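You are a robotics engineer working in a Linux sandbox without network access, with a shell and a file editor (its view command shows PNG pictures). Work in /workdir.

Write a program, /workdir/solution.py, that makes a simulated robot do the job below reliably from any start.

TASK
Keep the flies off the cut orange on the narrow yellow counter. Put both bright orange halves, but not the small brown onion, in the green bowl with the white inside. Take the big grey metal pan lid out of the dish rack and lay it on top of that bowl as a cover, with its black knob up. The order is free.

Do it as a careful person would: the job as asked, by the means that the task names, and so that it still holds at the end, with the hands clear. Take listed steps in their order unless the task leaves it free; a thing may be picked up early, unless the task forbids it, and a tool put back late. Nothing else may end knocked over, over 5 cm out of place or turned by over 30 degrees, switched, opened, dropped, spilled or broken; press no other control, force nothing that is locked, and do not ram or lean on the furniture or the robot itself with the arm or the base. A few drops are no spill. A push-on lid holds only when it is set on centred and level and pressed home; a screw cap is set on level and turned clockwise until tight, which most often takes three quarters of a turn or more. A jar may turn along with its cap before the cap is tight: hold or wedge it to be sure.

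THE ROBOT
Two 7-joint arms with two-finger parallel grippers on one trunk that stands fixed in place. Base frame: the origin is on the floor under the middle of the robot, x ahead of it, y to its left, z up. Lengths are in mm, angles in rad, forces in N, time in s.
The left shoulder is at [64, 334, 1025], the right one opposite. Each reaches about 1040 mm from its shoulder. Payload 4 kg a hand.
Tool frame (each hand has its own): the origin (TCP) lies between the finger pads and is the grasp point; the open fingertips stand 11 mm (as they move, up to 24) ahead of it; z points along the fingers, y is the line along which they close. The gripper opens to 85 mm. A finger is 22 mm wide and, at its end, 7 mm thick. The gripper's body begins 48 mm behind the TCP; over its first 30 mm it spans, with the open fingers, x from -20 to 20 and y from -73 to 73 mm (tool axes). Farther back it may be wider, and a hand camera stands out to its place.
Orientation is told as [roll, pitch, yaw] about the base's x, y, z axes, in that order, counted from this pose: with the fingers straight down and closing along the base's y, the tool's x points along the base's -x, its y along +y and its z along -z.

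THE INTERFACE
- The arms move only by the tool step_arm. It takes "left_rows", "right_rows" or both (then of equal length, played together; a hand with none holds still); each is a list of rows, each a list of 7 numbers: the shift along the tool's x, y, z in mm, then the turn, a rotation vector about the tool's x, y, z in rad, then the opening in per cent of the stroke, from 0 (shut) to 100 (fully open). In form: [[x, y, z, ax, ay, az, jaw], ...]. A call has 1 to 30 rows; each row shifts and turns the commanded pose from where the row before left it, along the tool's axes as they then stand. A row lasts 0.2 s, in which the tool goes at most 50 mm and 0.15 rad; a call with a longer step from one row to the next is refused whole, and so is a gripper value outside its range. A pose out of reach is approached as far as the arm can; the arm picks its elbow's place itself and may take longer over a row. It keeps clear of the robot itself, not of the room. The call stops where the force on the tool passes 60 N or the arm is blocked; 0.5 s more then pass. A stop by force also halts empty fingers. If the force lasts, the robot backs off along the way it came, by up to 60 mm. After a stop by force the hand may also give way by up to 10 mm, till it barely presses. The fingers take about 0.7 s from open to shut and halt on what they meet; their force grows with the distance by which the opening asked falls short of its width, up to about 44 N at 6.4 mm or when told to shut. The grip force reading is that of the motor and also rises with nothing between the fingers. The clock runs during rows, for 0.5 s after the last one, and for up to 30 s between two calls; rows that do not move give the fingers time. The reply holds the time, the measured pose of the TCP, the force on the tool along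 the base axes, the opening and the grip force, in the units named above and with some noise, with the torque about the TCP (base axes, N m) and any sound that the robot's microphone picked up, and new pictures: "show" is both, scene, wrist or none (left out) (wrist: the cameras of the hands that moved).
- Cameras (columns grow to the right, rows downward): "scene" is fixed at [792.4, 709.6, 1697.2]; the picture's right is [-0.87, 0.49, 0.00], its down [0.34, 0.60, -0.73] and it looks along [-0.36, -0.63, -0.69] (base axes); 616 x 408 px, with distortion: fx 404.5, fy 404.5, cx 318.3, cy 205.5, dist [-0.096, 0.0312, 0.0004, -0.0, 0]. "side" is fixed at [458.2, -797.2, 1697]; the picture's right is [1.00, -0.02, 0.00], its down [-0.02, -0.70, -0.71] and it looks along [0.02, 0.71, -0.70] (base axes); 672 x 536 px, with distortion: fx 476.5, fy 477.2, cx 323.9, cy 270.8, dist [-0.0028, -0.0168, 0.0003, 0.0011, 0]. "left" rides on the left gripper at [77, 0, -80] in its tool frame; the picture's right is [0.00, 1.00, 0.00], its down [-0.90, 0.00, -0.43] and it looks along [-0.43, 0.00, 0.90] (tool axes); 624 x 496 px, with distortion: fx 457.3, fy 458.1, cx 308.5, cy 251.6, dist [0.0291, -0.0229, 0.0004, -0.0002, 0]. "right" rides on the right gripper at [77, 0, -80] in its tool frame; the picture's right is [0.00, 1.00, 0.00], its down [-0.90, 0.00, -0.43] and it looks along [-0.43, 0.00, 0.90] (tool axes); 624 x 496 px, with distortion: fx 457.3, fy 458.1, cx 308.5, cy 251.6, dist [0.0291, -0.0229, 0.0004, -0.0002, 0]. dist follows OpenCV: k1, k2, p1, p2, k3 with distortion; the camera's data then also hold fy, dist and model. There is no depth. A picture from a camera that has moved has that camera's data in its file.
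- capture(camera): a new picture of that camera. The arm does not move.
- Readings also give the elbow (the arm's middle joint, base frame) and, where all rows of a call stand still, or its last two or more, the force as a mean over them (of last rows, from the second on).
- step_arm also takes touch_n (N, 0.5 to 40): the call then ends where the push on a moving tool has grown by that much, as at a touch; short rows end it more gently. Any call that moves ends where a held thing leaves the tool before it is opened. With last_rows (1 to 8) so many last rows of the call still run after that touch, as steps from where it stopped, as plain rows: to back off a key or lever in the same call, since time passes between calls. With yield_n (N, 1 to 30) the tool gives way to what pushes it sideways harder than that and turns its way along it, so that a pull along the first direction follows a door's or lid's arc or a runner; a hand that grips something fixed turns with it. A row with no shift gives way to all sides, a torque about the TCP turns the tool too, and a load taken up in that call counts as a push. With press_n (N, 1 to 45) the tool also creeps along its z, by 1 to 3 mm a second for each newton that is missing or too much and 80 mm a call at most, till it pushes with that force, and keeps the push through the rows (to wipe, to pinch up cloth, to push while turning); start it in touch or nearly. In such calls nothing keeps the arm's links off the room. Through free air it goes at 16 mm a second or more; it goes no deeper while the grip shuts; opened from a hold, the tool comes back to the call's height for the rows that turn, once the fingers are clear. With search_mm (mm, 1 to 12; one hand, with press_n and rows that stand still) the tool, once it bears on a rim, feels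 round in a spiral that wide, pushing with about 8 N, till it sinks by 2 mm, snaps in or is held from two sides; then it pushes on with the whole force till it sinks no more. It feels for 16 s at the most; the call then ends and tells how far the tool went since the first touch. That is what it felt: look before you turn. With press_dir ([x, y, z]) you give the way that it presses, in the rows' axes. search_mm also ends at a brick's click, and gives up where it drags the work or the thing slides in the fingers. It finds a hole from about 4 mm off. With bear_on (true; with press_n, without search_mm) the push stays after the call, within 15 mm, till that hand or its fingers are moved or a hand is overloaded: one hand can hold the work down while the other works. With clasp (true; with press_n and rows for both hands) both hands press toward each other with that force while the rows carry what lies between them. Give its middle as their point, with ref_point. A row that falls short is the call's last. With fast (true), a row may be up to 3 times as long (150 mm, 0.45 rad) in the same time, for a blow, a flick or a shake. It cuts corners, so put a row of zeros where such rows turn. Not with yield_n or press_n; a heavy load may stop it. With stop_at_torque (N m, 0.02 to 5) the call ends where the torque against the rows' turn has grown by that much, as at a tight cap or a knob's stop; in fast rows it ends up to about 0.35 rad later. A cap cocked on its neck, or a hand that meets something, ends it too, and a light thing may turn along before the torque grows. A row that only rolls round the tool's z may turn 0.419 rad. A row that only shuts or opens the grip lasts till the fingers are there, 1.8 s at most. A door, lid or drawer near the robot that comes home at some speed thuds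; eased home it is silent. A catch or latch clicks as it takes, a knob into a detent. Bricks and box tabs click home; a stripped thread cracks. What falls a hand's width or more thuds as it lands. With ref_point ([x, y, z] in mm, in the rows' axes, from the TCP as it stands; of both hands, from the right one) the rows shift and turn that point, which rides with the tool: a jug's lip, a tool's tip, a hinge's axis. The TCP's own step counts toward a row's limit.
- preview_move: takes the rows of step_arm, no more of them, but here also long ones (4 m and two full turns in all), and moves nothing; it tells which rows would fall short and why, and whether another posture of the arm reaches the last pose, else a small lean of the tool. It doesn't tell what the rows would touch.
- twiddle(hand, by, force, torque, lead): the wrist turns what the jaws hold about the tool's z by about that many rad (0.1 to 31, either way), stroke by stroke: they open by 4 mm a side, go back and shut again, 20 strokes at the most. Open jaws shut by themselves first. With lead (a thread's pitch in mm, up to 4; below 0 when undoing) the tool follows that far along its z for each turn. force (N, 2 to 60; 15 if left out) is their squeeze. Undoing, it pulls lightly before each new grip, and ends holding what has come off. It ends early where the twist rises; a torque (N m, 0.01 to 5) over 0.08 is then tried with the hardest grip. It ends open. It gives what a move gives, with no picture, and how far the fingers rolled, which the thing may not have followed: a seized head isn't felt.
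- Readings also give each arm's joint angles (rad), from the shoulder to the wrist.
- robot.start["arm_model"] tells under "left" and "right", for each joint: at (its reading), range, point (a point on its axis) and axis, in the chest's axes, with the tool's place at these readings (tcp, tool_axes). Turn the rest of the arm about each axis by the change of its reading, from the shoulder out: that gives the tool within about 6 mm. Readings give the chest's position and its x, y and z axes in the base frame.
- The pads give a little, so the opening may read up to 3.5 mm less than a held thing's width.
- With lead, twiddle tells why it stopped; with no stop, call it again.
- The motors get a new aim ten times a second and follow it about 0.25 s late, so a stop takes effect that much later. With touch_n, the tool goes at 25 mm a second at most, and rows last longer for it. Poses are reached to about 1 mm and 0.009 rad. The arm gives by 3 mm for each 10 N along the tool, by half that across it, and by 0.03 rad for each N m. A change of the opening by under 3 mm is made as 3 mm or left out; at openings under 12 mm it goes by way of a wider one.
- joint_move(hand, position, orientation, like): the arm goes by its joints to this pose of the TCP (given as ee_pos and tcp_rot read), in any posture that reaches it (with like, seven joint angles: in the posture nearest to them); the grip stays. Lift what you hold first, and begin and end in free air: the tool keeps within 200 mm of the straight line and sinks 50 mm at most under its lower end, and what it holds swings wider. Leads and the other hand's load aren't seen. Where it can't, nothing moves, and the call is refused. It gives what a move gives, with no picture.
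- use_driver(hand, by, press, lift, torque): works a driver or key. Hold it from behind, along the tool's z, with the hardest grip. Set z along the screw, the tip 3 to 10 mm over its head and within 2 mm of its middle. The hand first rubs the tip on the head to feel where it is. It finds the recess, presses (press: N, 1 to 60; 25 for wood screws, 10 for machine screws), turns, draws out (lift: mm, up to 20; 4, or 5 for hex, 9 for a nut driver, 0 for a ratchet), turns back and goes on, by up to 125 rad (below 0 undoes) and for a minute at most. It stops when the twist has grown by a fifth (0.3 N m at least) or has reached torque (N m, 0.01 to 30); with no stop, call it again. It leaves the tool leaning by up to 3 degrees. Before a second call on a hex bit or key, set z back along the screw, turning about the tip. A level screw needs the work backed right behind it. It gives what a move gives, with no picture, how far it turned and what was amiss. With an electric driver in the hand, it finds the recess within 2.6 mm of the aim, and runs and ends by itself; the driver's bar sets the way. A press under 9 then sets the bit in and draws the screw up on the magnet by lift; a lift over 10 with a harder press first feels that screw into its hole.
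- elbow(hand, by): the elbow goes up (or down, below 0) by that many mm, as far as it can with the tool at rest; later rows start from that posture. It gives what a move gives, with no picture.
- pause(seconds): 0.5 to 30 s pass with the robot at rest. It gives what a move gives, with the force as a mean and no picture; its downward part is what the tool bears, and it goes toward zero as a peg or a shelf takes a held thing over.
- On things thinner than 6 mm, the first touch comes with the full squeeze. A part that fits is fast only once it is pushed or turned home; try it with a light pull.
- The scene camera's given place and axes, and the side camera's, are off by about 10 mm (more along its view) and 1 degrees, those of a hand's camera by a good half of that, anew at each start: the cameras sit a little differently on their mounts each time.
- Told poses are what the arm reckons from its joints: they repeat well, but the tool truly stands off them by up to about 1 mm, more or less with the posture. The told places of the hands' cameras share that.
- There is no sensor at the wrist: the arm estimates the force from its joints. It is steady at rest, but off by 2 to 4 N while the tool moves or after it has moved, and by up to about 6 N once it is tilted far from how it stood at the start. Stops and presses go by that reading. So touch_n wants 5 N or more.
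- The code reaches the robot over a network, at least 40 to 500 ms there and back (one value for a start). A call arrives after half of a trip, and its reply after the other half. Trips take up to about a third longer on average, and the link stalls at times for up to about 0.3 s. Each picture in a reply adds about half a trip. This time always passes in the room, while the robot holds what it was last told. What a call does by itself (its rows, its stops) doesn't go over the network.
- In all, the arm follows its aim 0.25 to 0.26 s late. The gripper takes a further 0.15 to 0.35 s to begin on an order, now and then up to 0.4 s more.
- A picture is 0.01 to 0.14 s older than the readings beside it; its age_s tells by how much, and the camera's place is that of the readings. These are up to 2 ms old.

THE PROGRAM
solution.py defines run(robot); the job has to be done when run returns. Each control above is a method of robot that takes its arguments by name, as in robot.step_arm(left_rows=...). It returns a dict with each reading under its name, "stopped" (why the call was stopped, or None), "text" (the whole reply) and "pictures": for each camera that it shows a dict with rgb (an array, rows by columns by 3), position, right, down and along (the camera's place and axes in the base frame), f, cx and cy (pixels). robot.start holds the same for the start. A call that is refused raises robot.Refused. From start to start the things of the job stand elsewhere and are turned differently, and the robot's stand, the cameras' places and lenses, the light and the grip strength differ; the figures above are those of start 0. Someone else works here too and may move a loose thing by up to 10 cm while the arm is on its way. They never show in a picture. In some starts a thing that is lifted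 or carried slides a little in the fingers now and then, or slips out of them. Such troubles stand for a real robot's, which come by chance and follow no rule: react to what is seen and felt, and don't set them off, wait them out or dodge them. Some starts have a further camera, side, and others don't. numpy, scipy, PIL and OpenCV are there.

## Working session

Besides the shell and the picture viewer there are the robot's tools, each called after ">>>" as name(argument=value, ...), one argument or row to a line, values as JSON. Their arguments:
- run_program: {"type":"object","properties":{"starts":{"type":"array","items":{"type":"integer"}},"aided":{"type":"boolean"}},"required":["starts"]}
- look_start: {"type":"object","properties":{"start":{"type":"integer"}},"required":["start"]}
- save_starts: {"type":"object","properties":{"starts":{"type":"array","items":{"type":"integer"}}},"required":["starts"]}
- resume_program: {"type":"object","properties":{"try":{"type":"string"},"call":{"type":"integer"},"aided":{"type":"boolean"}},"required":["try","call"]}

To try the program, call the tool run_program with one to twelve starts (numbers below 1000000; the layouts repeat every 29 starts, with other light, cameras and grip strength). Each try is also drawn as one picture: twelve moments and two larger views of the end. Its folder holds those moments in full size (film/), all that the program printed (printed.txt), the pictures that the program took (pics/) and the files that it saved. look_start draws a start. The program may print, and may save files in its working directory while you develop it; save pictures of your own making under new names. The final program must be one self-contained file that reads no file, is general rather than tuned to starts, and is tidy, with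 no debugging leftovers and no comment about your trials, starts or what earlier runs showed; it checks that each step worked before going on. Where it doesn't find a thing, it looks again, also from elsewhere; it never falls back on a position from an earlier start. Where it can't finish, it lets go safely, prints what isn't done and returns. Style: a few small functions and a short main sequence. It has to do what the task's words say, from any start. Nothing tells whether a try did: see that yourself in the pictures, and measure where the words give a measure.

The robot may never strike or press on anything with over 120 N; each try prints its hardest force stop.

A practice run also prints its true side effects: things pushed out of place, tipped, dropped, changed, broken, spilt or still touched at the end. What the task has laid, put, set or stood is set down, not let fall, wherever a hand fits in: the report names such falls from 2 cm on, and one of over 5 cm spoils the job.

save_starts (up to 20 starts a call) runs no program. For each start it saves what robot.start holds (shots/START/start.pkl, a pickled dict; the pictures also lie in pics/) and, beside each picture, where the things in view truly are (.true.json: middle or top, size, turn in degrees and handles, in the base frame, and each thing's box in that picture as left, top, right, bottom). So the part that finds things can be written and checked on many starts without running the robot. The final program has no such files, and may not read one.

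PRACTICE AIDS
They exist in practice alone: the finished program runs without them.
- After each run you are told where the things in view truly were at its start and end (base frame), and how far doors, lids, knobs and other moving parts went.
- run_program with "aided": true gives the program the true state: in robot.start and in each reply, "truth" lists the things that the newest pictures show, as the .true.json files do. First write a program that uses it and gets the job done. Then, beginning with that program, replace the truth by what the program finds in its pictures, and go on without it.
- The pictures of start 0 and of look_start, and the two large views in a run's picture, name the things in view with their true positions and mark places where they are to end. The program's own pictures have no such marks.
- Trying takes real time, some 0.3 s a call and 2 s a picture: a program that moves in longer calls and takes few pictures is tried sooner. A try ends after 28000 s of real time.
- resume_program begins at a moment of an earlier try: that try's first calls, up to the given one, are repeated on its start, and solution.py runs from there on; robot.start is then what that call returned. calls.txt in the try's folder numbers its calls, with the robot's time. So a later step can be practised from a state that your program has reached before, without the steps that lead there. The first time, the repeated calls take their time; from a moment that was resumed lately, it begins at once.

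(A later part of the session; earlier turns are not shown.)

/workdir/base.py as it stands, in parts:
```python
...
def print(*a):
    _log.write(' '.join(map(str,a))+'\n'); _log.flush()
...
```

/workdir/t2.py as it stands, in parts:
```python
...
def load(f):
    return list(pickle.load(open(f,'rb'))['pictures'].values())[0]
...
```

View /workdir/v/m.png

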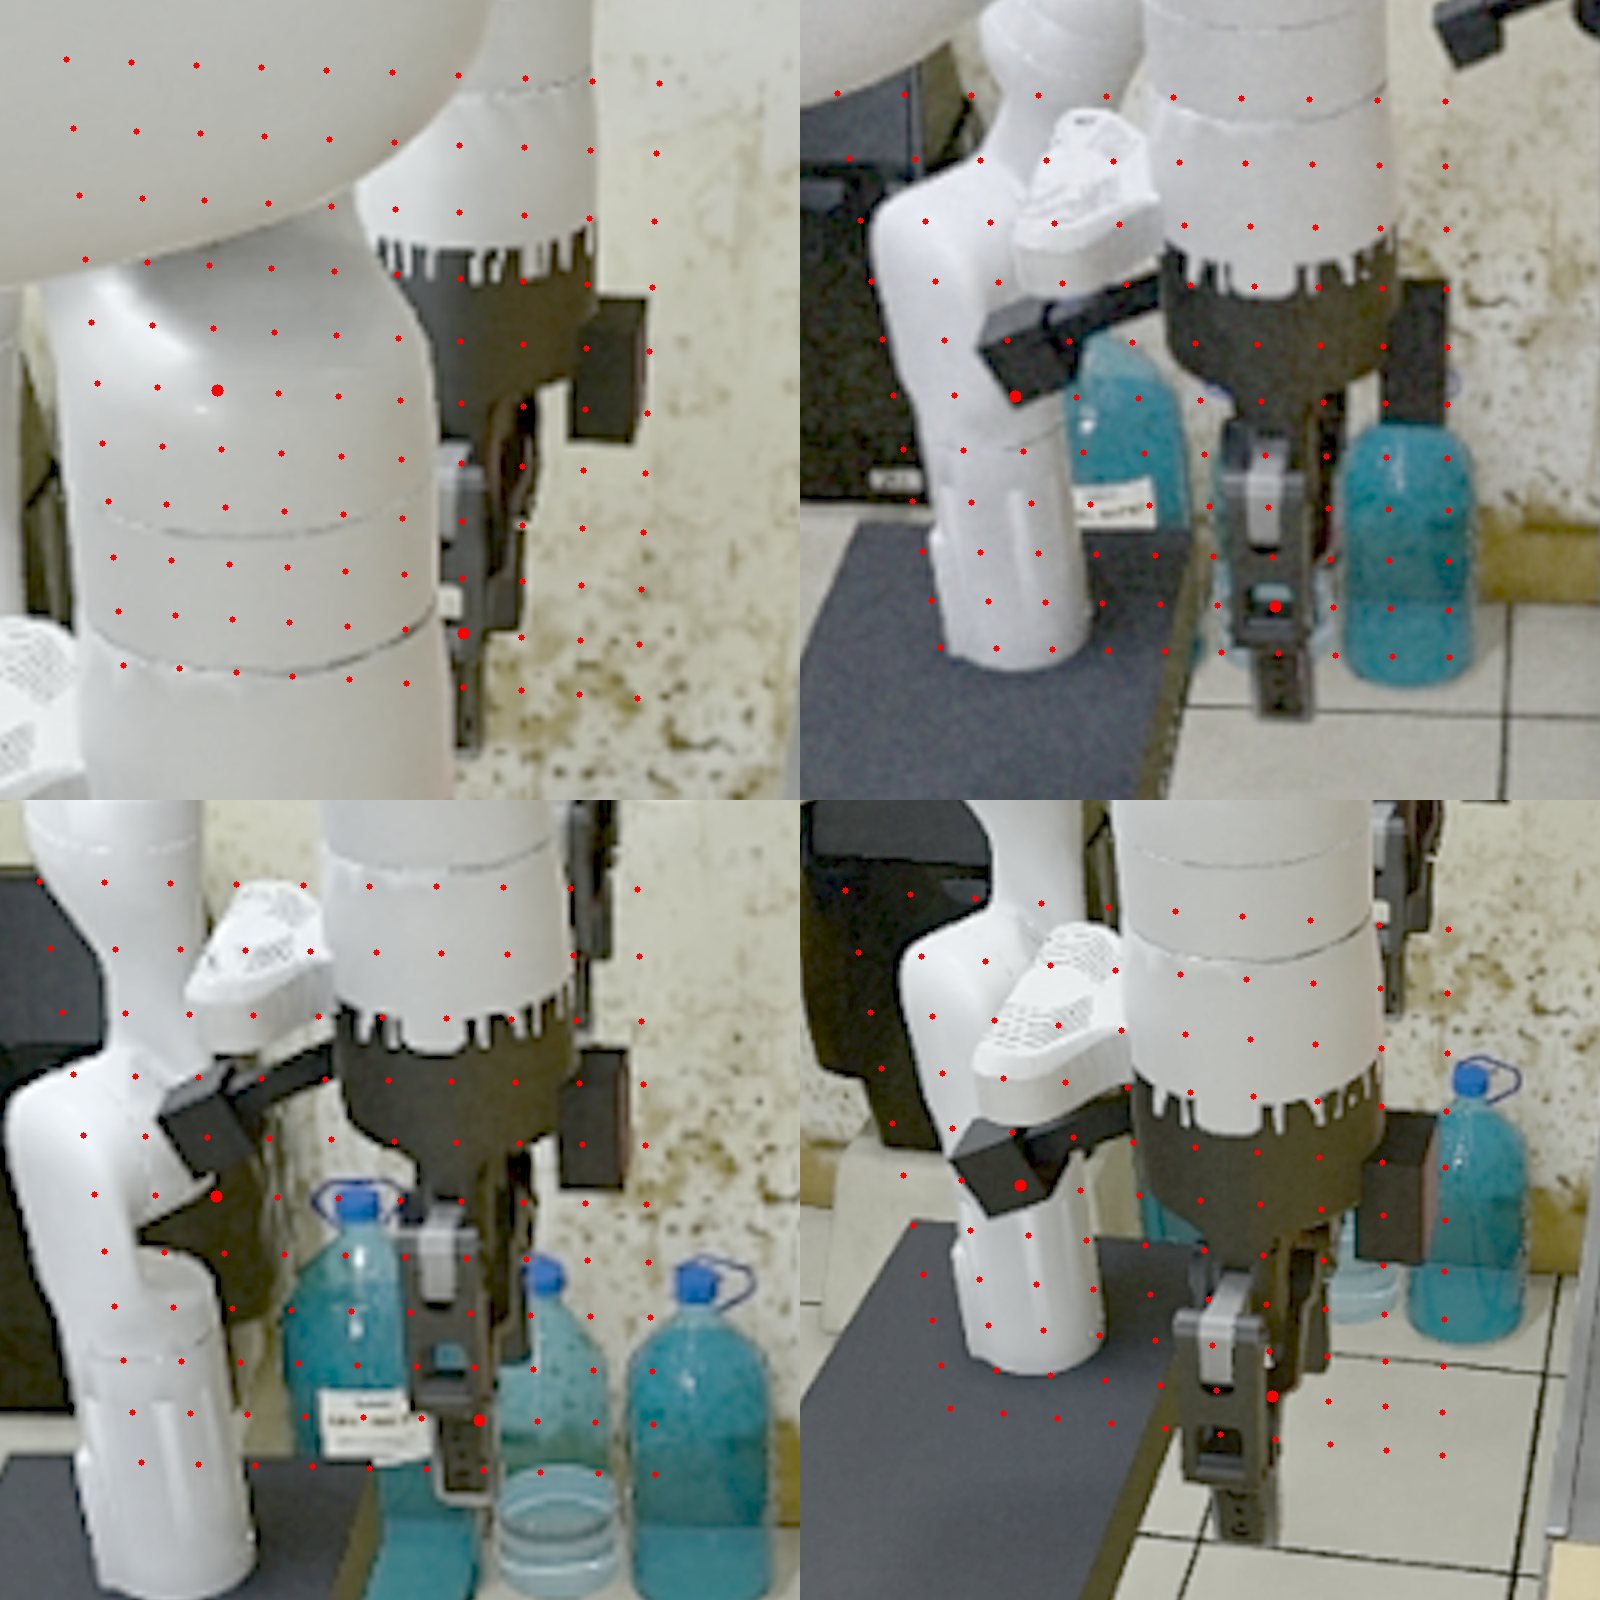

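```bash
cd /workdir; python3 - <<'EOF'
import pickle,numpy as np
for s in range(40):
    d=pickle.load(open(f'shots/{s}/start.pkl','rb'))
    print(s,*[f"{np.round(d[h+'_ee_pos']).astype(int).tolist()} {np.round(d[h+'_tcp_rot'],1).tolist()} {np.round(d[h+'_joint angles'],1).tolist()}" for h in ('left','right')])
print(d['arm_model']['left']['range'],d['arm_model']['right']['range'],d['arm_model']['right'])
EOF
```

```text
0 [373, 52, 1194] [0.0, -0.0, 0.0] [0.7, 0.3, 0.0, 1.1, -0.0, 1.8, 2.4] [293, -236, 1231] [0.0, -0.0, 0.0] [1.4, -0.2, 0.8, 1.4, 0.2, 1.9, 2.5]
1 [459, 29, 1193] [0.0, 0.0, 0.0] [0.6, 0.5, -0.1, 0.7, 0.0, 1.9, 2.5] [347, -418, 1193] [0.0, 0.0, 0.0] [-0.3, -0.0, 0.0, 1.4, 0.0, 1.8, -2.8]
2 [357, 117, 1193] [0.0, 0.0, 0.0] [0.6, 0.1, -0.1, 1.2, 0.0, 1.8, 2.5] [270, -611, 1194] [-0.0, -0.0, -0.0] [-0.6, 0.1, 0.4, 1.3, -0.0, 1.8, -2.2]
3 [460, 3, 1194] [0.0, 0.0, 0.0] [0.6, 0.6, -0.1, 0.6, 0.1, 2.0, 2.4] [363, -281, 1193] [0.0, 0.0, 0.0] [-1.1, 0.4, -1.8, 1.4, 0.4, 1.8, 2.5]
4 [360, 110, 1193] [0.0, 0.0, 0.0] [0.5, 0.2, -0.1, 1.2, 0.0, 1.8, 2.5] [321, -195, 1194] [0.0, 0.0, 0.0] [0.5, -0.0, 0.0, 1.4, 0.0, 1.8, 2.7]
5 [376, 0, 1221] [0.0, -0.0, -0.0] [0.9, 0.4, 0.2, 0.8, -0.1, 2.0, 2.4] [281, -250, 1260] [-0.0, 0.0, 0.0] [1.4, -0.2, 0.7, 1.3, 0.2, 2.0, 2.5]
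6 [340, 161, 1226] [0.0, 0.0, 0.0] [0.4, 0.1, -0.1, 1.2, 0.0, 1.9, 2.6] [337, -167, 1194] [0.0, 0.0, 0.0] [0.5, 0.0, 0.0, 1.4, -0.0, 1.8, 2.6]
7 [374, 45, 1224] [0.0, 0.0, 0.0] [0.8, 0.3, 0.0, 0.9, -0.0, 1.9, 2.4] [367, -401, 1193] [0.0, 0.0, -0.0] [1.3, 0.2, 1.8, 1.4, -0.2, 1.8, -2.6]
8 [376, 6, 1243] [-0.0, -0.0, 0.0] [0.8, 0.4, 0.0, 0.7, -0.0, 2.0, 2.4] [231, -633, 1193] [0.0, 0.0, 0.0] [-0.5, 0.1, 0.6, 1.3, -0.1, 1.8, -2.0]
9 [367, 82, 1193] [0.0, 0.0, 0.0] [0.7, 0.2, 0.0, 1.1, 0.0, 1.8, 2.5] [292, -236, 1232] [0.0, 0.0, 0.0] [1.4, -0.2, 0.8, 1.4, 0.2, 1.9, 2.5]
10 [360, 112, 1194] [-0.0, -0.0, 0.0] [0.6, 0.2, -0.0, 1.2, 0.0, 1.8, 2.5] [373, -270, 1193] [0.0, 0.0, 0.0] [-1.0, 0.4, -1.7, 1.3, 0.4, 1.8, 2.5]
11 [372, 56, 1229] [0.0, 0.0, 0.0] [0.6, 0.3, -0.1, 0.9, 0.0, 1.9, 2.4] [290, -240, 1240] [0.0, 0.0, 0.0] [1.4, -0.2, 0.7, 1.4, 0.1, 1.9, 2.5]
12 [370, 69, 1193] [0.0, 0.0, 0.0] [0.6, 0.2, -0.2, 1.1, 0.1, 1.8, 2.4] [351, -298, 1193] [0.0, -0.0, -0.0] [-1.2, 0.4, -1.9, 1.4, 0.4, 1.8, 2.5]
13 [374, 31, 1250] [-0.0, 0.0, 0.0] [0.7, 0.4, -0.0, 0.7, 0.0, 2.0, 2.4] [355, -292, 1194] [0.0, 0.0, 0.0] [1.8, -0.4, 1.2, 1.4, 0.4, 1.8, 2.5]
14 [367, 84, 1194] [0.0, 0.0, 0.0] [0.6, 0.2, -0.1, 1.1, 0.0, 1.8, 2.4] [268, -611, 1194] [0.0, 0.0, 0.0] [-0.8, 0.1, 0.2, 1.3, -0.0, 1.8, -2.2]
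15 [365, 91, 1194] [0.0, 0.0, 0.0] [0.7, 0.2, 0.1, 1.2, -0.0, 1.8, 2.5] [388, -247, 1194] [0.0, -0.0, -0.0] [2.2, -0.3, 1.5, 1.3, 0.4, 1.8, 2.5]
16 [366, 83, 1193] [0.0, 0.0, -0.0] [0.6, 0.2, -0.2, 1.1, 0.0, 1.8, 2.4] [325, -189, 1226] [0.0, 0.0, 0.0] [0.6, -0.0, 0.1, 1.3, 0.0, 1.9, 2.7]
17 [460, 18, 1193] [0.0, 0.0, 0.0] [0.6, 0.5, -0.1, 0.7, 0.0, 2.0, 2.5] [321, -329, 1194] [0.0, 0.0, 0.0] [1.7, -0.5, 0.9, 1.5, 0.4, 1.9, 2.5]
18 [460, 17, 1194] [0.0, 0.0, 0.0] [0.6, 0.5, -0.1, 0.6, 0.1, 2.0, 2.4] [332, -318, 1219] [0.0, 0.0, 0.0] [1.8, -0.5, 1.0, 1.4, 0.4, 2.0, 2.5]
19 [371, 64, 1193] [0.0, 0.0, 0.0] [0.7, 0.2, -0.0, 1.1, 0.0, 1.8, 2.4] [326, -189, 1193] [0.0, 0.0, 0.0] [0.5, -0.0, 0.0, 1.4, 0.0, 1.8, 2.7]
20 [358, 115, 1193] [0.0, 0.0, 0.0] [0.5, 0.1, -0.2, 1.2, 0.0, 1.8, 2.5] [272, -608, 1215] [0.0, 0.0, -0.0] [-0.4, 0.1, 0.7, 1.2, -0.1, 1.8, -2.1]
21 [368, 79, 1194] [-0.0, 0.0, 0.0] [0.7, 0.2, 0.0, 1.1, -0.0, 1.8, 2.5] [360, -286, 1193] [-0.0, 0.0, 0.0] [1.9, -0.3, 1.2, 1.4, 0.3, 1.8, 2.6]
22 [459, -17, 1194] [0.0, 0.0, -0.0] [0.7, 0.6, -0.0, 0.5, 0.0, 2.0, 2.4] [187, -648, 1193] [0.0, 0.0, 0.0] [-1.1, 0.1, 0.1, 1.3, -0.0, 1.8, -1.9]
23 [372, 59, 1193] [0.0, 0.0, 0.0] [0.6, 0.3, -0.2, 1.1, 0.1, 1.8, 2.4] [350, -300, 1193] [0.0, -0.0, -0.0] [-1.2, 0.4, -1.9, 1.4, 0.4, 1.8, 2.6]
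24 [459, 35, 1194] [-0.0, -0.0, 0.0] [0.6, 0.5, -0.0, 0.7, 0.0, 1.9, 2.5] [337, -312, 1193] [0.0, 0.0, 0.0] [1.2, -0.2, 0.9, 1.5, 0.1, 1.8, 2.9]
25 [370, 68, 1193] [0.0, 0.0, 0.0] [0.7, 0.2, -0.0, 1.1, 0.0, 1.8, 2.4] [326, -188, 1221] [0.0, 0.0, -0.0] [0.6, -0.0, 0.1, 1.3, 0.0, 1.8, 2.7]
26 [375, -34, 1194] [0.0, 0.0, 0.0] [0.9, 0.4, 0.1, 0.8, -0.1, 1.9, 2.3] [311, -446, 1194] [0.0, 0.0, 0.0] [-0.8, -0.1, -0.3, 1.5, -0.0, 1.8, -2.7]
27 [370, 69, 1193] [0.0, 0.0, -0.0] [0.6, 0.2, -0.1, 1.1, 0.0, 1.8, 2.4] [375, -267, 1193] [0.0, 0.0, -0.0] [-0.9, 0.4, -1.7, 1.3, 0.4, 1.8, 2.5]
28 [459, -21, 1194] [0.0, 0.0, 0.0] [0.7, 0.6, -0.2, 0.5, 0.1, 2.0, 2.4] [294, -235, 1234] [0.0, -0.0, 0.0] [1.4, -0.2, 0.8, 1.4, 0.1, 1.9, 2.5]
29 [367, 82, 1194] [-0.0, 0.0, -0.0] [0.7, 0.2, 0.0, 1.2, -0.0, 1.8, 2.5] [359, -287, 1193] [0.0, 0.0, 0.0] [-1.2, 0.3, -1.7, 1.4, 0.3, 1.8, 2.6]
30 [374, -49, 1194] [0.0, -0.0, 0.0] [0.8, 0.5, -0.1, 0.7, 0.0, 1.9, 2.2] [338, -312, 1194] [0.0, -0.0, 0.0] [1.8, -0.4, 1.0, 1.5, 0.4, 1.9, 2.5]
31 [371, 60, 1194] [0.0, 0.0, 0.0] [0.6, 0.3, -0.1, 1.1, 0.0, 1.8, 2.4] [273, -604, 1216] [0.0, -0.0, 0.0] [-0.0, 0.1, 1.1, 1.2, -0.1, 1.8, -2.1]
32 [372, 55, 1194] [0.0, 0.0, 0.0] [0.6, 0.3, -0.1, 1.1, 0.0, 1.8, 2.4] [347, -301, 1193] [0.0, 0.0, 0.0] [1.8, -0.4, 1.1, 1.5, 0.4, 1.9, 2.5]
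33 [365, 91, 1193] [0.0, 0.0, 0.0] [0.5, 0.2, -0.2, 1.2, 0.0, 1.8, 2.4] [377, -264, 1194] [0.0, 0.0, -0.0] [-0.9, 0.3, -1.6, 1.3, 0.4, 1.8, 2.5]
34 [460, 10, 1194] [0.0, 0.0, 0.0] [0.7, 0.6, -0.1, 0.6, 0.0, 2.0, 2.5] [347, -419, 1218] [-0.0, 0.0, -0.0] [-0.1, -0.0, 0.2, 1.3, 0.0, 1.8, -2.8]
35 [340, 160, 1193] [0.0, 0.0, 0.0] [0.4, 0.0, -0.1, 1.3, 0.0, 1.8, 2.6] [349, -142, 1194] [0.0, 0.0, 0.0] [0.6, 0.1, -0.0, 1.3, 0.0, 1.8, 2.6]
36 [459, -30, 1193] [-0.0, -0.0, 0.0] [0.7, 0.7, 0.0, 0.4, -0.0, 2.1, 2.4] [356, -411, 1194] [0.0, 0.0, 0.0] [-0.0, -0.0, 0.2, 1.4, 0.0, 1.8, -2.9]
37 [460, 9, 1194] [0.0, -0.0, 0.0] [0.6, 0.6, -0.1, 0.6, 0.1, 2.0, 2.4] [327, -323, 1193] [0.0, 0.0, 0.0] [1.8, -0.5, 1.0, 1.5, 0.4, 1.9, 2.4]
38 [364, 94, 1218] [0.0, 0.0, 0.0] [0.6, 0.2, -0.0, 1.1, 0.0, 1.9, 2.5] [368, -276, 1214] [0.0, -0.0, -0.0] [2.1, -0.4, 1.2, 1.3, 0.4, 1.9, 2.4]
39 [366, 87, 1194] [0.0, -0.0, -0.0] [0.6, 0.2, -0.0, 1.2, 0.0, 1.8, 2.5] [337, -167, 1228] [0.0, 0.0, 0.0] [0.5, 0.1, -0.1, 1.2, 0.0, 1.9, 2.6]
[[-3.05433, 3.05433], [-2.19911, 2.19911], [-3.05433, 3.05433], [0.03491, 2.53073], [-3.05433, 3.05433], [-2.04204, 2.04204], [-3.05433, 3.05433]] [[-3.05433, 3.05433], [-2.19911, 2.19911], [-3.05433, 3.05433], [0.03491, 2.53073], [-3.05433, 3.05433], [-2.04204, 2.04204], [-3.05433, 3.05433]] {'at': [0.47403, 0.05341, -0.05952, 1.21702, 0.00314, 1.87152, 2.60892], 'range': [[-3.05433, 3.05433], [-2.19911, 2.19911], [-3.05433, 3.05433], [0.03491, 2.53073], [-3.05433, 3.05433], [-2.04204, 2.04204], [-3.05433, 3.05433]], 'point': [[60.0, -330.0, -128.4], [62.5, -334.8, 0.0], [75.4, -335.3, 210.1], [82.1, -324.7, 420.2], [250.4, -218.1, 481.9], [337.5, -166.6, 513.2], [337.4, -166.5, 345.8]], 'axis': [[0.0, 0.0, 1.0], [-0.4564, 0.8898, 0.0], [-0.0476, -0.0244, -0.9986], [-0.5085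, 0.861, 0.0032], [-0.823, -0.485, -0.2959], [-0.5077, 0.8615, 0.0001], [0.0004, 0.0001, 1.0]], 'slides': [False, False, False, False, False, False, False], 'tcp': [337.3, -166.5, 203.7], 'tool_axes': [[-1.0, 0.0002, 0.0004], [0.0002, 1.0, -0.0001], [-0.0004, -0.0001, -1.0]]}
```

```bash
mkdir -p /workdir/src; cd /workdir; cat > src/motion.py <<'EOF'
import numpy as np
import cv2
from scipy.ndimage import gaussian_filter, map_coordinates
from scipy.optimize import least_squares
from scipy.spatial.transform import Rotation

COUNTER = 895.0
COUNTER_DEPTH = 250.0
HALF_R = 37.0
ONION_R = 29.0
BOWL_R, RIM = 74.0, COUNTER + 61.0
KNOB_ON_BOWL = RIM + 40.0
OPEN, HOLD = 85.0, 64.0
UP = np.array([0.0, 0.0, 1.0])
SHOULDER = {"left": np.array([64.0, 334.0, 1025.0]), "right": np.array([64.0, -334.0, 1025.0])}
HAND = np.array([(x, s * y, z, r) for s in (-1, 1) for x, y, z, r in (
    (-6, 46, 6, 6), (6, 46, 6, 6), (0, 50, -8, 11), (0, 55, -24, 14), (0, 58, -48, 18), (0, 25, -68, 24),
    (58, 28, -135, 22))] + [(80, 0, -88, 17), (-47, 0, -85, 16), (-47, 0, -110, 16)]
    + [(0, 0, z, 42) for z in range(-110, -320, -40)], float)


class Trouble(Exception):
    """A step did not work; it may be tried again."""


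def turned(pitch, yaw, roll=0.0):
    return Rotation.from_euler("xyz", [roll, pitch, yaw], degrees=True).as_matrix() @ np.diag([-1.0, 1.0, -1.0])


def heading(degrees):
    return np.array([np.cos(np.radians(degrees)), np.sin(np.radians(degrees)), 0.0])


def bearing(v):
    return np.degrees(np.arctan2(v[1], v[0]))


def at_height(p, z):
    return np.array([p[0], p[1], z])


def apart(p, q):
    return np.hypot(p[0] - q[0], p[1] - q[1])


def tip_ahead(width):
    return np.sqrt(57.15 ** 2 - (width / 2 - 4.9) ** 2) - 32


class Arm:
    def __init__(self, robot, hand):
        self.robot, self.hand, self.jaws = robot, hand, OPEN
        self.sense = 1 if hand == "right" else -1
        self.read(robot.start)

    def read(self, reply):
        self.reply = reply
        self.pos = np.array(reply[self.hand + "_ee_pos"], float)
        roll, pitch, yaw = np.degrees(reply[self.hand + "_tcp_rot"])
        self.rot = turned(pitch, yaw, roll)
        self.width = reply[self.hand + "_width"]
        self.squeeze = reply[self.hand + "_grip_force"]
        wrist = np.degrees(reply[self.hand + "_joint angles"][6])
        self.pitch, self.yaw = pitch, self.unwound(self.pos, yaw, wrist)
        return reply

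    def unwound(self, pos, yaw, wrist=0.0):
        middle = bearing(pos - SHOULDER[self.hand]) + self.sense * (wrist - 180)
        return middle + (yaw - middle + 180) % 360 - 180

    def rows(self, poses, step, turn):
        rows, pos, rot, angles = [], self.pos, self.rot, np.array([self.pitch, self.yaw])
        for goal, pitch, yaw in poses:
            shift, swing = goal - pos, np.array([pitch, self.unwound(goal, yaw)]) - angles
            n = int(max(1, np.ceil(np.linalg.norm(shift) / step), np.ceil(np.linalg.norm(swing) / turn)))
            for _ in range(n):
                angles = angles + swing / n
                new = turned(*angles)
                twist = Rotation.from_matrix(rot.T @ new).as_rotvec()
                rows.append([*map(float, rot.T @ shift / n), *map(float, twist), self.jaws / OPEN * 100])
                rot = new
            pos = goal
        return rows

    def can_reach(self, *poses):
        reply = self.robot.preview_move(**{self.hand + "_rows": self.rows(poses, 300, 35)})
        short = reply.get(self.hand + " hand would fall short")
        if short: print('preview',[(np.round(p).tolist(),a,round(b)) for p,a,b in poses],str(short)[:200])
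        return not short

    def move(self, goal, pitch=None, yaw=None, step=35, **options):
        pose = (goal, self.pitch if pitch is None else pitch, self.yaw if yaw is None else yaw)
        rows = self.rows([pose], step, 7)
        for i in range(0, len(rows), 30):
            r = self.read(self.robot.step_arm(**{self.hand + "_rows": rows[i:i + 30]}, **options))
            if r["stopped"]:
                break
        print(' ',self.hand,'move',np.round(goal),round(pose[1]),round(pose[2]),'err',np.round(self.pos-goal,1),round(np.degrees(Rotation.from_matrix(self.rot.T@turned(*pose[1:])).magnitude()),1),(r['stopped'] or '')[:80],'F',r[self.hand+'_wrist_force'],'w',self.width,self.squeeze,'q',np.round(r[self.hand+'_joint angles'],1).tolist(),'t',r['clock'])
        return r["stopped"]

    def set_jaws(self, width):
        self.jaws = width
        self.read(self.robot.step_arm(**{self.hand + "_rows": [[0, 0, 0, 0, 0, 0, width / OPEN * 100]] * 3}))
        print(' ',self.hand,'jaws',width,self.width,self.squeeze,self.reply[self.hand+'_wrist_force'],self.reply['stopped'])

    def home(self):
        side = -self.sense
        self.read(self.robot.joint_move(hand=self.hand, position=[400.0, side * 334.0, 1200.0],
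                                        orientation=[0.0, 0.0, side * 0.6], like=[0, 0.1, 0, 1.3, 0, 1.8, 2.55]))
        print(' ',self.hand,'home',self.pos,self.yaw,self.reply[self.hand+'_joint angles'],self.reply['stopped'])


def clearance(pose, obstacles, wall):
    pos, pitch, yaw = pose
    balls = pos + HAND[:, :3] @ turned(pitch, yaw).T
    gaps = wall - balls[:, 0]
    for (x, y, top), radius in obstacles:
        aside = np.hypot(balls[:, 0] - x, balls[:, 1] - y) - radius
        gaps = np.minimum(gaps, np.hypot(np.maximum(aside, 0), np.maximum(balls[:, 2] - top, 0)))
    return (gaps - HAND[:, 3]).min()


def best_pose(arm, options, obstacles, wall, hover=90):
    """options: (pose, cost)"""
    def score(option):
        (pos, pitch, yaw), cost = option
        wrist = arm.unwound(pos, yaw) - arm.unwound(pos, bearing(pos - SHOULDER[arm.hand]) + 180)
        return min(clearance(option[0], obstacles, wall), 20) - cost - max(abs(wrist) - 150, 0)
    for pose, cost in sorted(options, key=score, reverse=True)[:25]:
        if arm.can_reach((pose[0] + hover * UP, *pose[1:]), pose):
            print(' plan',np.round(pose[0]),pose[1:],'clear',round(clearance(pose,obstacles,wall),1),'cost',round(cost,1))
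            return pose
    raise Trouble("no pose in reach")
EOF
cat > src/aided1.py <<'EOF'
import pickle
_log=open('log.txt','w')
def print(*a):
    _log.write(' '.join(map(str,a))+'\n'); _log.flush()
_n=[0]
def snap(arm,tag,cam=None):
    r=arm.robot.capture(camera=cam or arm.hand); _n[0]+=1
    pickle.dump(dict(r,width=arm.width,tcp=arm.pos,rot=arm.rot),open(f'p{_n[0]:02d}_{tag}.pkl','wb'))
    return r['truth']
def show(T,B=None):
    print('     T',' | '.join(f"{t['name'][:4]} {(np.array(t['centre'])-(0 if B is None else np.r_[B[:2],895])).astype(int).tolist()} t{t['tilt']} top{t['foot_top_z'][1]-895:.0f}" for t in sorted(T,key=lambda t:t['name']) if t['name'] in('orange half','enamel bowl','pan lid','onion')))
def get(T,n): return [t for t in T if t['name']==n]
def view_pose(arm,target,height=300,turn=-35):
    yaw=bearing(target-SHOULDER[arm.hand])+turn*arm.sense
    pos=at_height(target,COUNTER+height)-heading(yaw)*((height+80)*.33-77)
    return pos,0,yaw
def survey(arm):
    seen={}
    for y in (-150,-400,-650):
        arm.move(*view_pose(arm,np.array([570,y,0.]),280)); T=snap(arm,'survey')
        for t in T:
            if 'centre' in t: seen[t['name'],tuple(t['centre'])]=t
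    show(list(seen.values()))
    return list(seen.values())
def obstacles_of(T,but=None):
    rad={'orange half':37,'onion':29,'enamel bowl':75}
    return [((*t['centre'][:2],t['foot_top_z'][1]),rad[t['name']]) for t in T if t['name'] in rad and t is not but]
def nearest(T,p,n='orange half'): return min(get(T,n),key=lambda t:apart(t['centre'],p))
def update(T,new,t):
    u=nearest(new,t['centre'],t['name']); moved=apart(u['centre'],t['centre']); t.update(u); return moved
def turn_over(arm,T,t,wall):
    obs=obstacles_of(T,t); GAM=32
    while True:
        c=at_height(t['centre'],COUNTER); opts=[]
        for yaw in range(0,360,10):
            R=turned(-GAM,yaw); opts.append(((c+heading(yaw)*-2-R@[11,0,tip_ahead(67)],-GAM,yaw),abs((yaw-bearing(c-SHOULDER['right'])+50+180)%360-180)/20))
        pos,pitch,yaw=best_pose(arm,opts,obs,wall)
        arm.jaws=OPEN; arm.move(pos+90*UP,pitch,yaw)
        if update(T,snap(arm,'pre'),t)<6: break
    c0=c; c=at_height(t['centre'],COUNTER); pos=pos+c-c0
    arm.move(pos+30*UP,pitch,yaw,step=20); arm.move(pos,pitch,yaw,step=8); arm.set_jaws(HOLD)
    inhand=arm.rot.T@(c-arm.pos)
    arm.move(pos+60*UP,pitch,yaw,step=15)
    opts=[]; TH=65
    for y in c[1]+np.arange(-300,301,25):
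        for yaw in (60,90,120,240,270,300):
            rest=np.array([wall-COUNTER_DEPTH/2-5,y,COUNTER+HALF_R+2]); face=rest-heading(yaw)*50
            room=min(apart(q,o)-r-HALF_R for o,r in obs for q in (rest,face))
            opts.append(((face-turned(TH,yaw)@inhand,TH,yaw),apart(rest,c)/30+max(30-room,0)+abs(arm.unwound(face,yaw)-arm.yaw)/40))
    pos,pitch,yaw=best_pose(arm,opts,obs,wall,40)
    arm.move(pos+45*UP,pitch,yaw,step=20); show(snap(arm,'held'))
    arm.move(pos,pitch,yaw,step=8); show(arm.reply['truth'])
    arm.set_jaws(OPEN); show(arm.reply['truth'])
    back=-arm.rot[:,2]
    arm.move(pos+back*30+10*UP,step=6); show(arm.reply['truth'])
    arm.move(pos+back*50+80*UP,step=20); show(arm.reply['truth'])
    rest=at_height(pos+turned(pitch,yaw)@inhand+heading(yaw)*50,COUNTER); print('rest',rest)
    arm.move(*view_pose(arm,rest,170))
    new=snap(arm,'flipped'); show(new); t.update(nearest(new,rest))
def carry(arm,T,t,wall,first):
    obs=obstacles_of(T,t); depth=tip_ahead(67)-14
    while True:
        c=at_height(t['centre'],COUNTER+38+depth)
        opts=[((c,0,yaw),abs(arm.unwound(c,yaw)-arm.yaw)/30) for yaw in range(0,360,10)]
        pos,pitch,yaw=best_pose(arm,opts,obs,wall)
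        arm.jaws=OPEN; arm.move(pos+90*UP,pitch,yaw)
        if update(T,snap(arm,'pre2'),t)<6: break
    pos=at_height(t['centre'],pos[2])
    arm.move(pos+25*UP,pitch,yaw,step=20); arm.move(pos,pitch,yaw,step=8); arm.set_jaws(HOLD)
    arm.move(pos+75*UP,pitch,yaw,step=15)
    b=get(T,'enamel bowl')[0]
    while True:
        B=np.array(b['centre'])
        if first is None:
            opts=[((at_height(B+heading(yaw)*25,COUNTER+46+depth),0,yaw),abs(arm.unwound(B,yaw)-arm.yaw)/30) for yaw in range(0,360,10)]
        else:
            a=bearing(B-first['centre'])
            opts=[((at_height(B+heading(a)*31,COUNTER+57+depth),0,yaw),k) for k,yaw in ((0,a),(10,a+180))]
        pos,pitch,yaw=best_pose(arm,opts,[],wall,60)
        arm.move(at_height(pos,RIM+58),pitch,yaw,step=25); new=snap(arm,'over'); show(new,B)
        if first is not None: update(T,new,first)
        if update(T,new,b)<4: break
    for z in (30,20,10,5,0):
        arm.move(pos+z*UP,pitch,yaw,step=15 if z==30 else 5); show(arm.reply['truth'],B)
    arm.set_jaws(77); show(arm.reply['truth'],B)
    arm.move(pos+70*UP,step=15); show(arm.reply['truth'],B)
    arm.jaws=OPEN; arm.move(*view_pose(arm,B,190))
    new=snap(arm,'in'); show(new,B); t.update(nearest(new,pos)); update(T,new,b)
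    if first is not None: update(T,new,first)
def cover(left,right,B):
    right.move(np.array([B[0]-130,B[1]-230,1090.]),-15,55); snap(right,'watch')
    left.read(right.reply)
    left.move(np.array([400,420,1150.]),-40,25); T=snap(left,'rack'); show(T)
    K=np.array(get(T,'pan lid')[0]['handles'][0]); off=np.array([0,0,-14.5])
    G=turned(-40,0); pos=K+G@off
    print('left unwound',left.unwound(pos,0),left.yaw)
    left.can_reach((pos-G[:,2]*90,-40,0),(pos,-40,0))
    left.move(pos-G[:,2]*90,-40,0); snap(left,'knob1')
    left.jaws=50; left.move(pos-G[:,2]*35,-40,0,step=20); snap(left,'knob2')
    left.move(pos,-40,0,step=8,touch_n=8); left.set_jaws(0)
    left.move(pos+[-5,0,20],step=5); left.move(pos+[-40,0,150],step=20); show(left.reply['truth'])
    left.move(pos+[-100,-30,165],step=20); show(left.reply['truth'])
    yaw=bearing(B-SHOULDER['left'])+180; o=turned(45,yaw)@off
    left.move(np.array([pos[0]-90,250,1200.]),45,yaw,step=20); show(left.reply['truth'])
    left.move(at_height(B,1130)+o,45,yaw,step=25); show(snap(right,'hover'),B)
    left.move(at_height(B,1025)+o,45,yaw,step=15); show(left.reply['truth'],B)
    left.move(at_height(B,985)+o,45,yaw,step=3,touch_n=8); show(left.reply['truth'],B); print('knob z',(left.pos-o)[2])
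    left.set_jaws(55); show(left.reply['truth'],B)
    left.move(left.pos-left.rot[:,2]*90,step=20); show(snap(left,'end'),B); snap(right,'end')
def run(robot):
    left,right=Arm(robot,'left'),Arm(robot,'right')
    left.move(np.array([400,334,1200.]),0,35); snap(left,'cal'); right.read(left.reply); right.home()
    T=survey(right)
    wall=get(robot.start['truth'],'dish soap bottle'); wall=wall[0]['centre'][0]-30 if wall else 705
    first=None
    for t in sorted(get(T,'orange half'),key=lambda t:-t['centre'][1]):
        for i in range(3):
            if t['tilt']<90: turn_over(right,T,t,wall)
        carry(right,T,t,wall,first); first=t
    cover(left,right,np.array(get(T,'enamel bowl')[0]['centre']))
EOF
cat src/motion.py src/aided1.py > solution.py; python3 -c "
import ast;ast.parse(open('solution.py').read())"; grep -rn "would fall short" runs/*/printed.txt runs/*/log.txt | head -5 | cut -c1-600
```

```text
runs/003_start0/printed.txt:13:{'stopped': None, 'text': 'left hand would fall short: row 1 (row 1: joint 7 at its end (1 is at the shoulder); short by 101.0 mm and 0.0 rad; no clear posture reaches the last pose from here; it does with the tool turned by [0.0, -0.524, 0.0] rad about the base axes)', 'left hand would fall short': 'row 1 (row 1: joint 7 at its end (1 is at the shoulder); short by 101.0 mm and 0.0 rad; no clear posture reaches the last pose from here; it does with the tool turned by [0.0, -0.524, 0.0] rad about the base axes)', 'truth': [{'name': 'orange half', 'centre': [600.0,
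```

>>> run_program(
  starts=[15],
  aided=true,
)

```text
start 15: the program ran to its end; ended at 240 s after 153 calls; force stops 0; side effects: none; picture: runs/014_start15/film.png
truly, at the start (base frame, mm): orange half middle [592.0, -362.0, 914.0], turned 44.0 degrees; enamel bowl middle [630.0, -105.0, 925.0], turned 85.0 degrees; orange half middle [691.0, -450.0, 914.0], turned 178.0 degrees; pan lid middle [655.0, 415.0, 1030.0], turned 180.0 degrees; left hutch door middle [776.0, -353.0, 1199.0], slid to 0.0 (shut 0.0, open 500.0); onion middle [613.0, -510.0, 921.0], turned 0.0 degrees
truly, at the end (base frame, mm): orange half middle [575.0, -286.0, 926.0], turned 1.0 degrees; enamel bowl middle [631.0, -102.0, 925.0], turned 85.0 degrees; orange half middle [638.0, -81.0, 921.0], turned 100.0 degrees; pan lid middle [655.0, 415.0, 1030.0], turned 180.0 degrees; dish soap bottle middle [785.0, 38.0, 1026.0], turned 0.0 degrees; left hutch door middle [776.0, -353.0, 1199.0], slid to 0.0 (shut 0.0, open 500.0); salad bowl middle [755.0, 195.0, 1002.0], turned 0.0 degrees; onion middle [613.0, -510.0, 921.0], turned 0.0 degrees; mixing bowl middle [755.0, 195.0, 962.0], turned 0.0 degrees
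truly, parts that move: left hutch door slides from 0 (shut) to 500 (open) mm: 0 at the start, 0 to 0 on the way, 0 at the end; right hutch door slides from 0 (shut) to 500 (open) mm: 0 at the start, 0 to 0 on the way, 0 at the end
```

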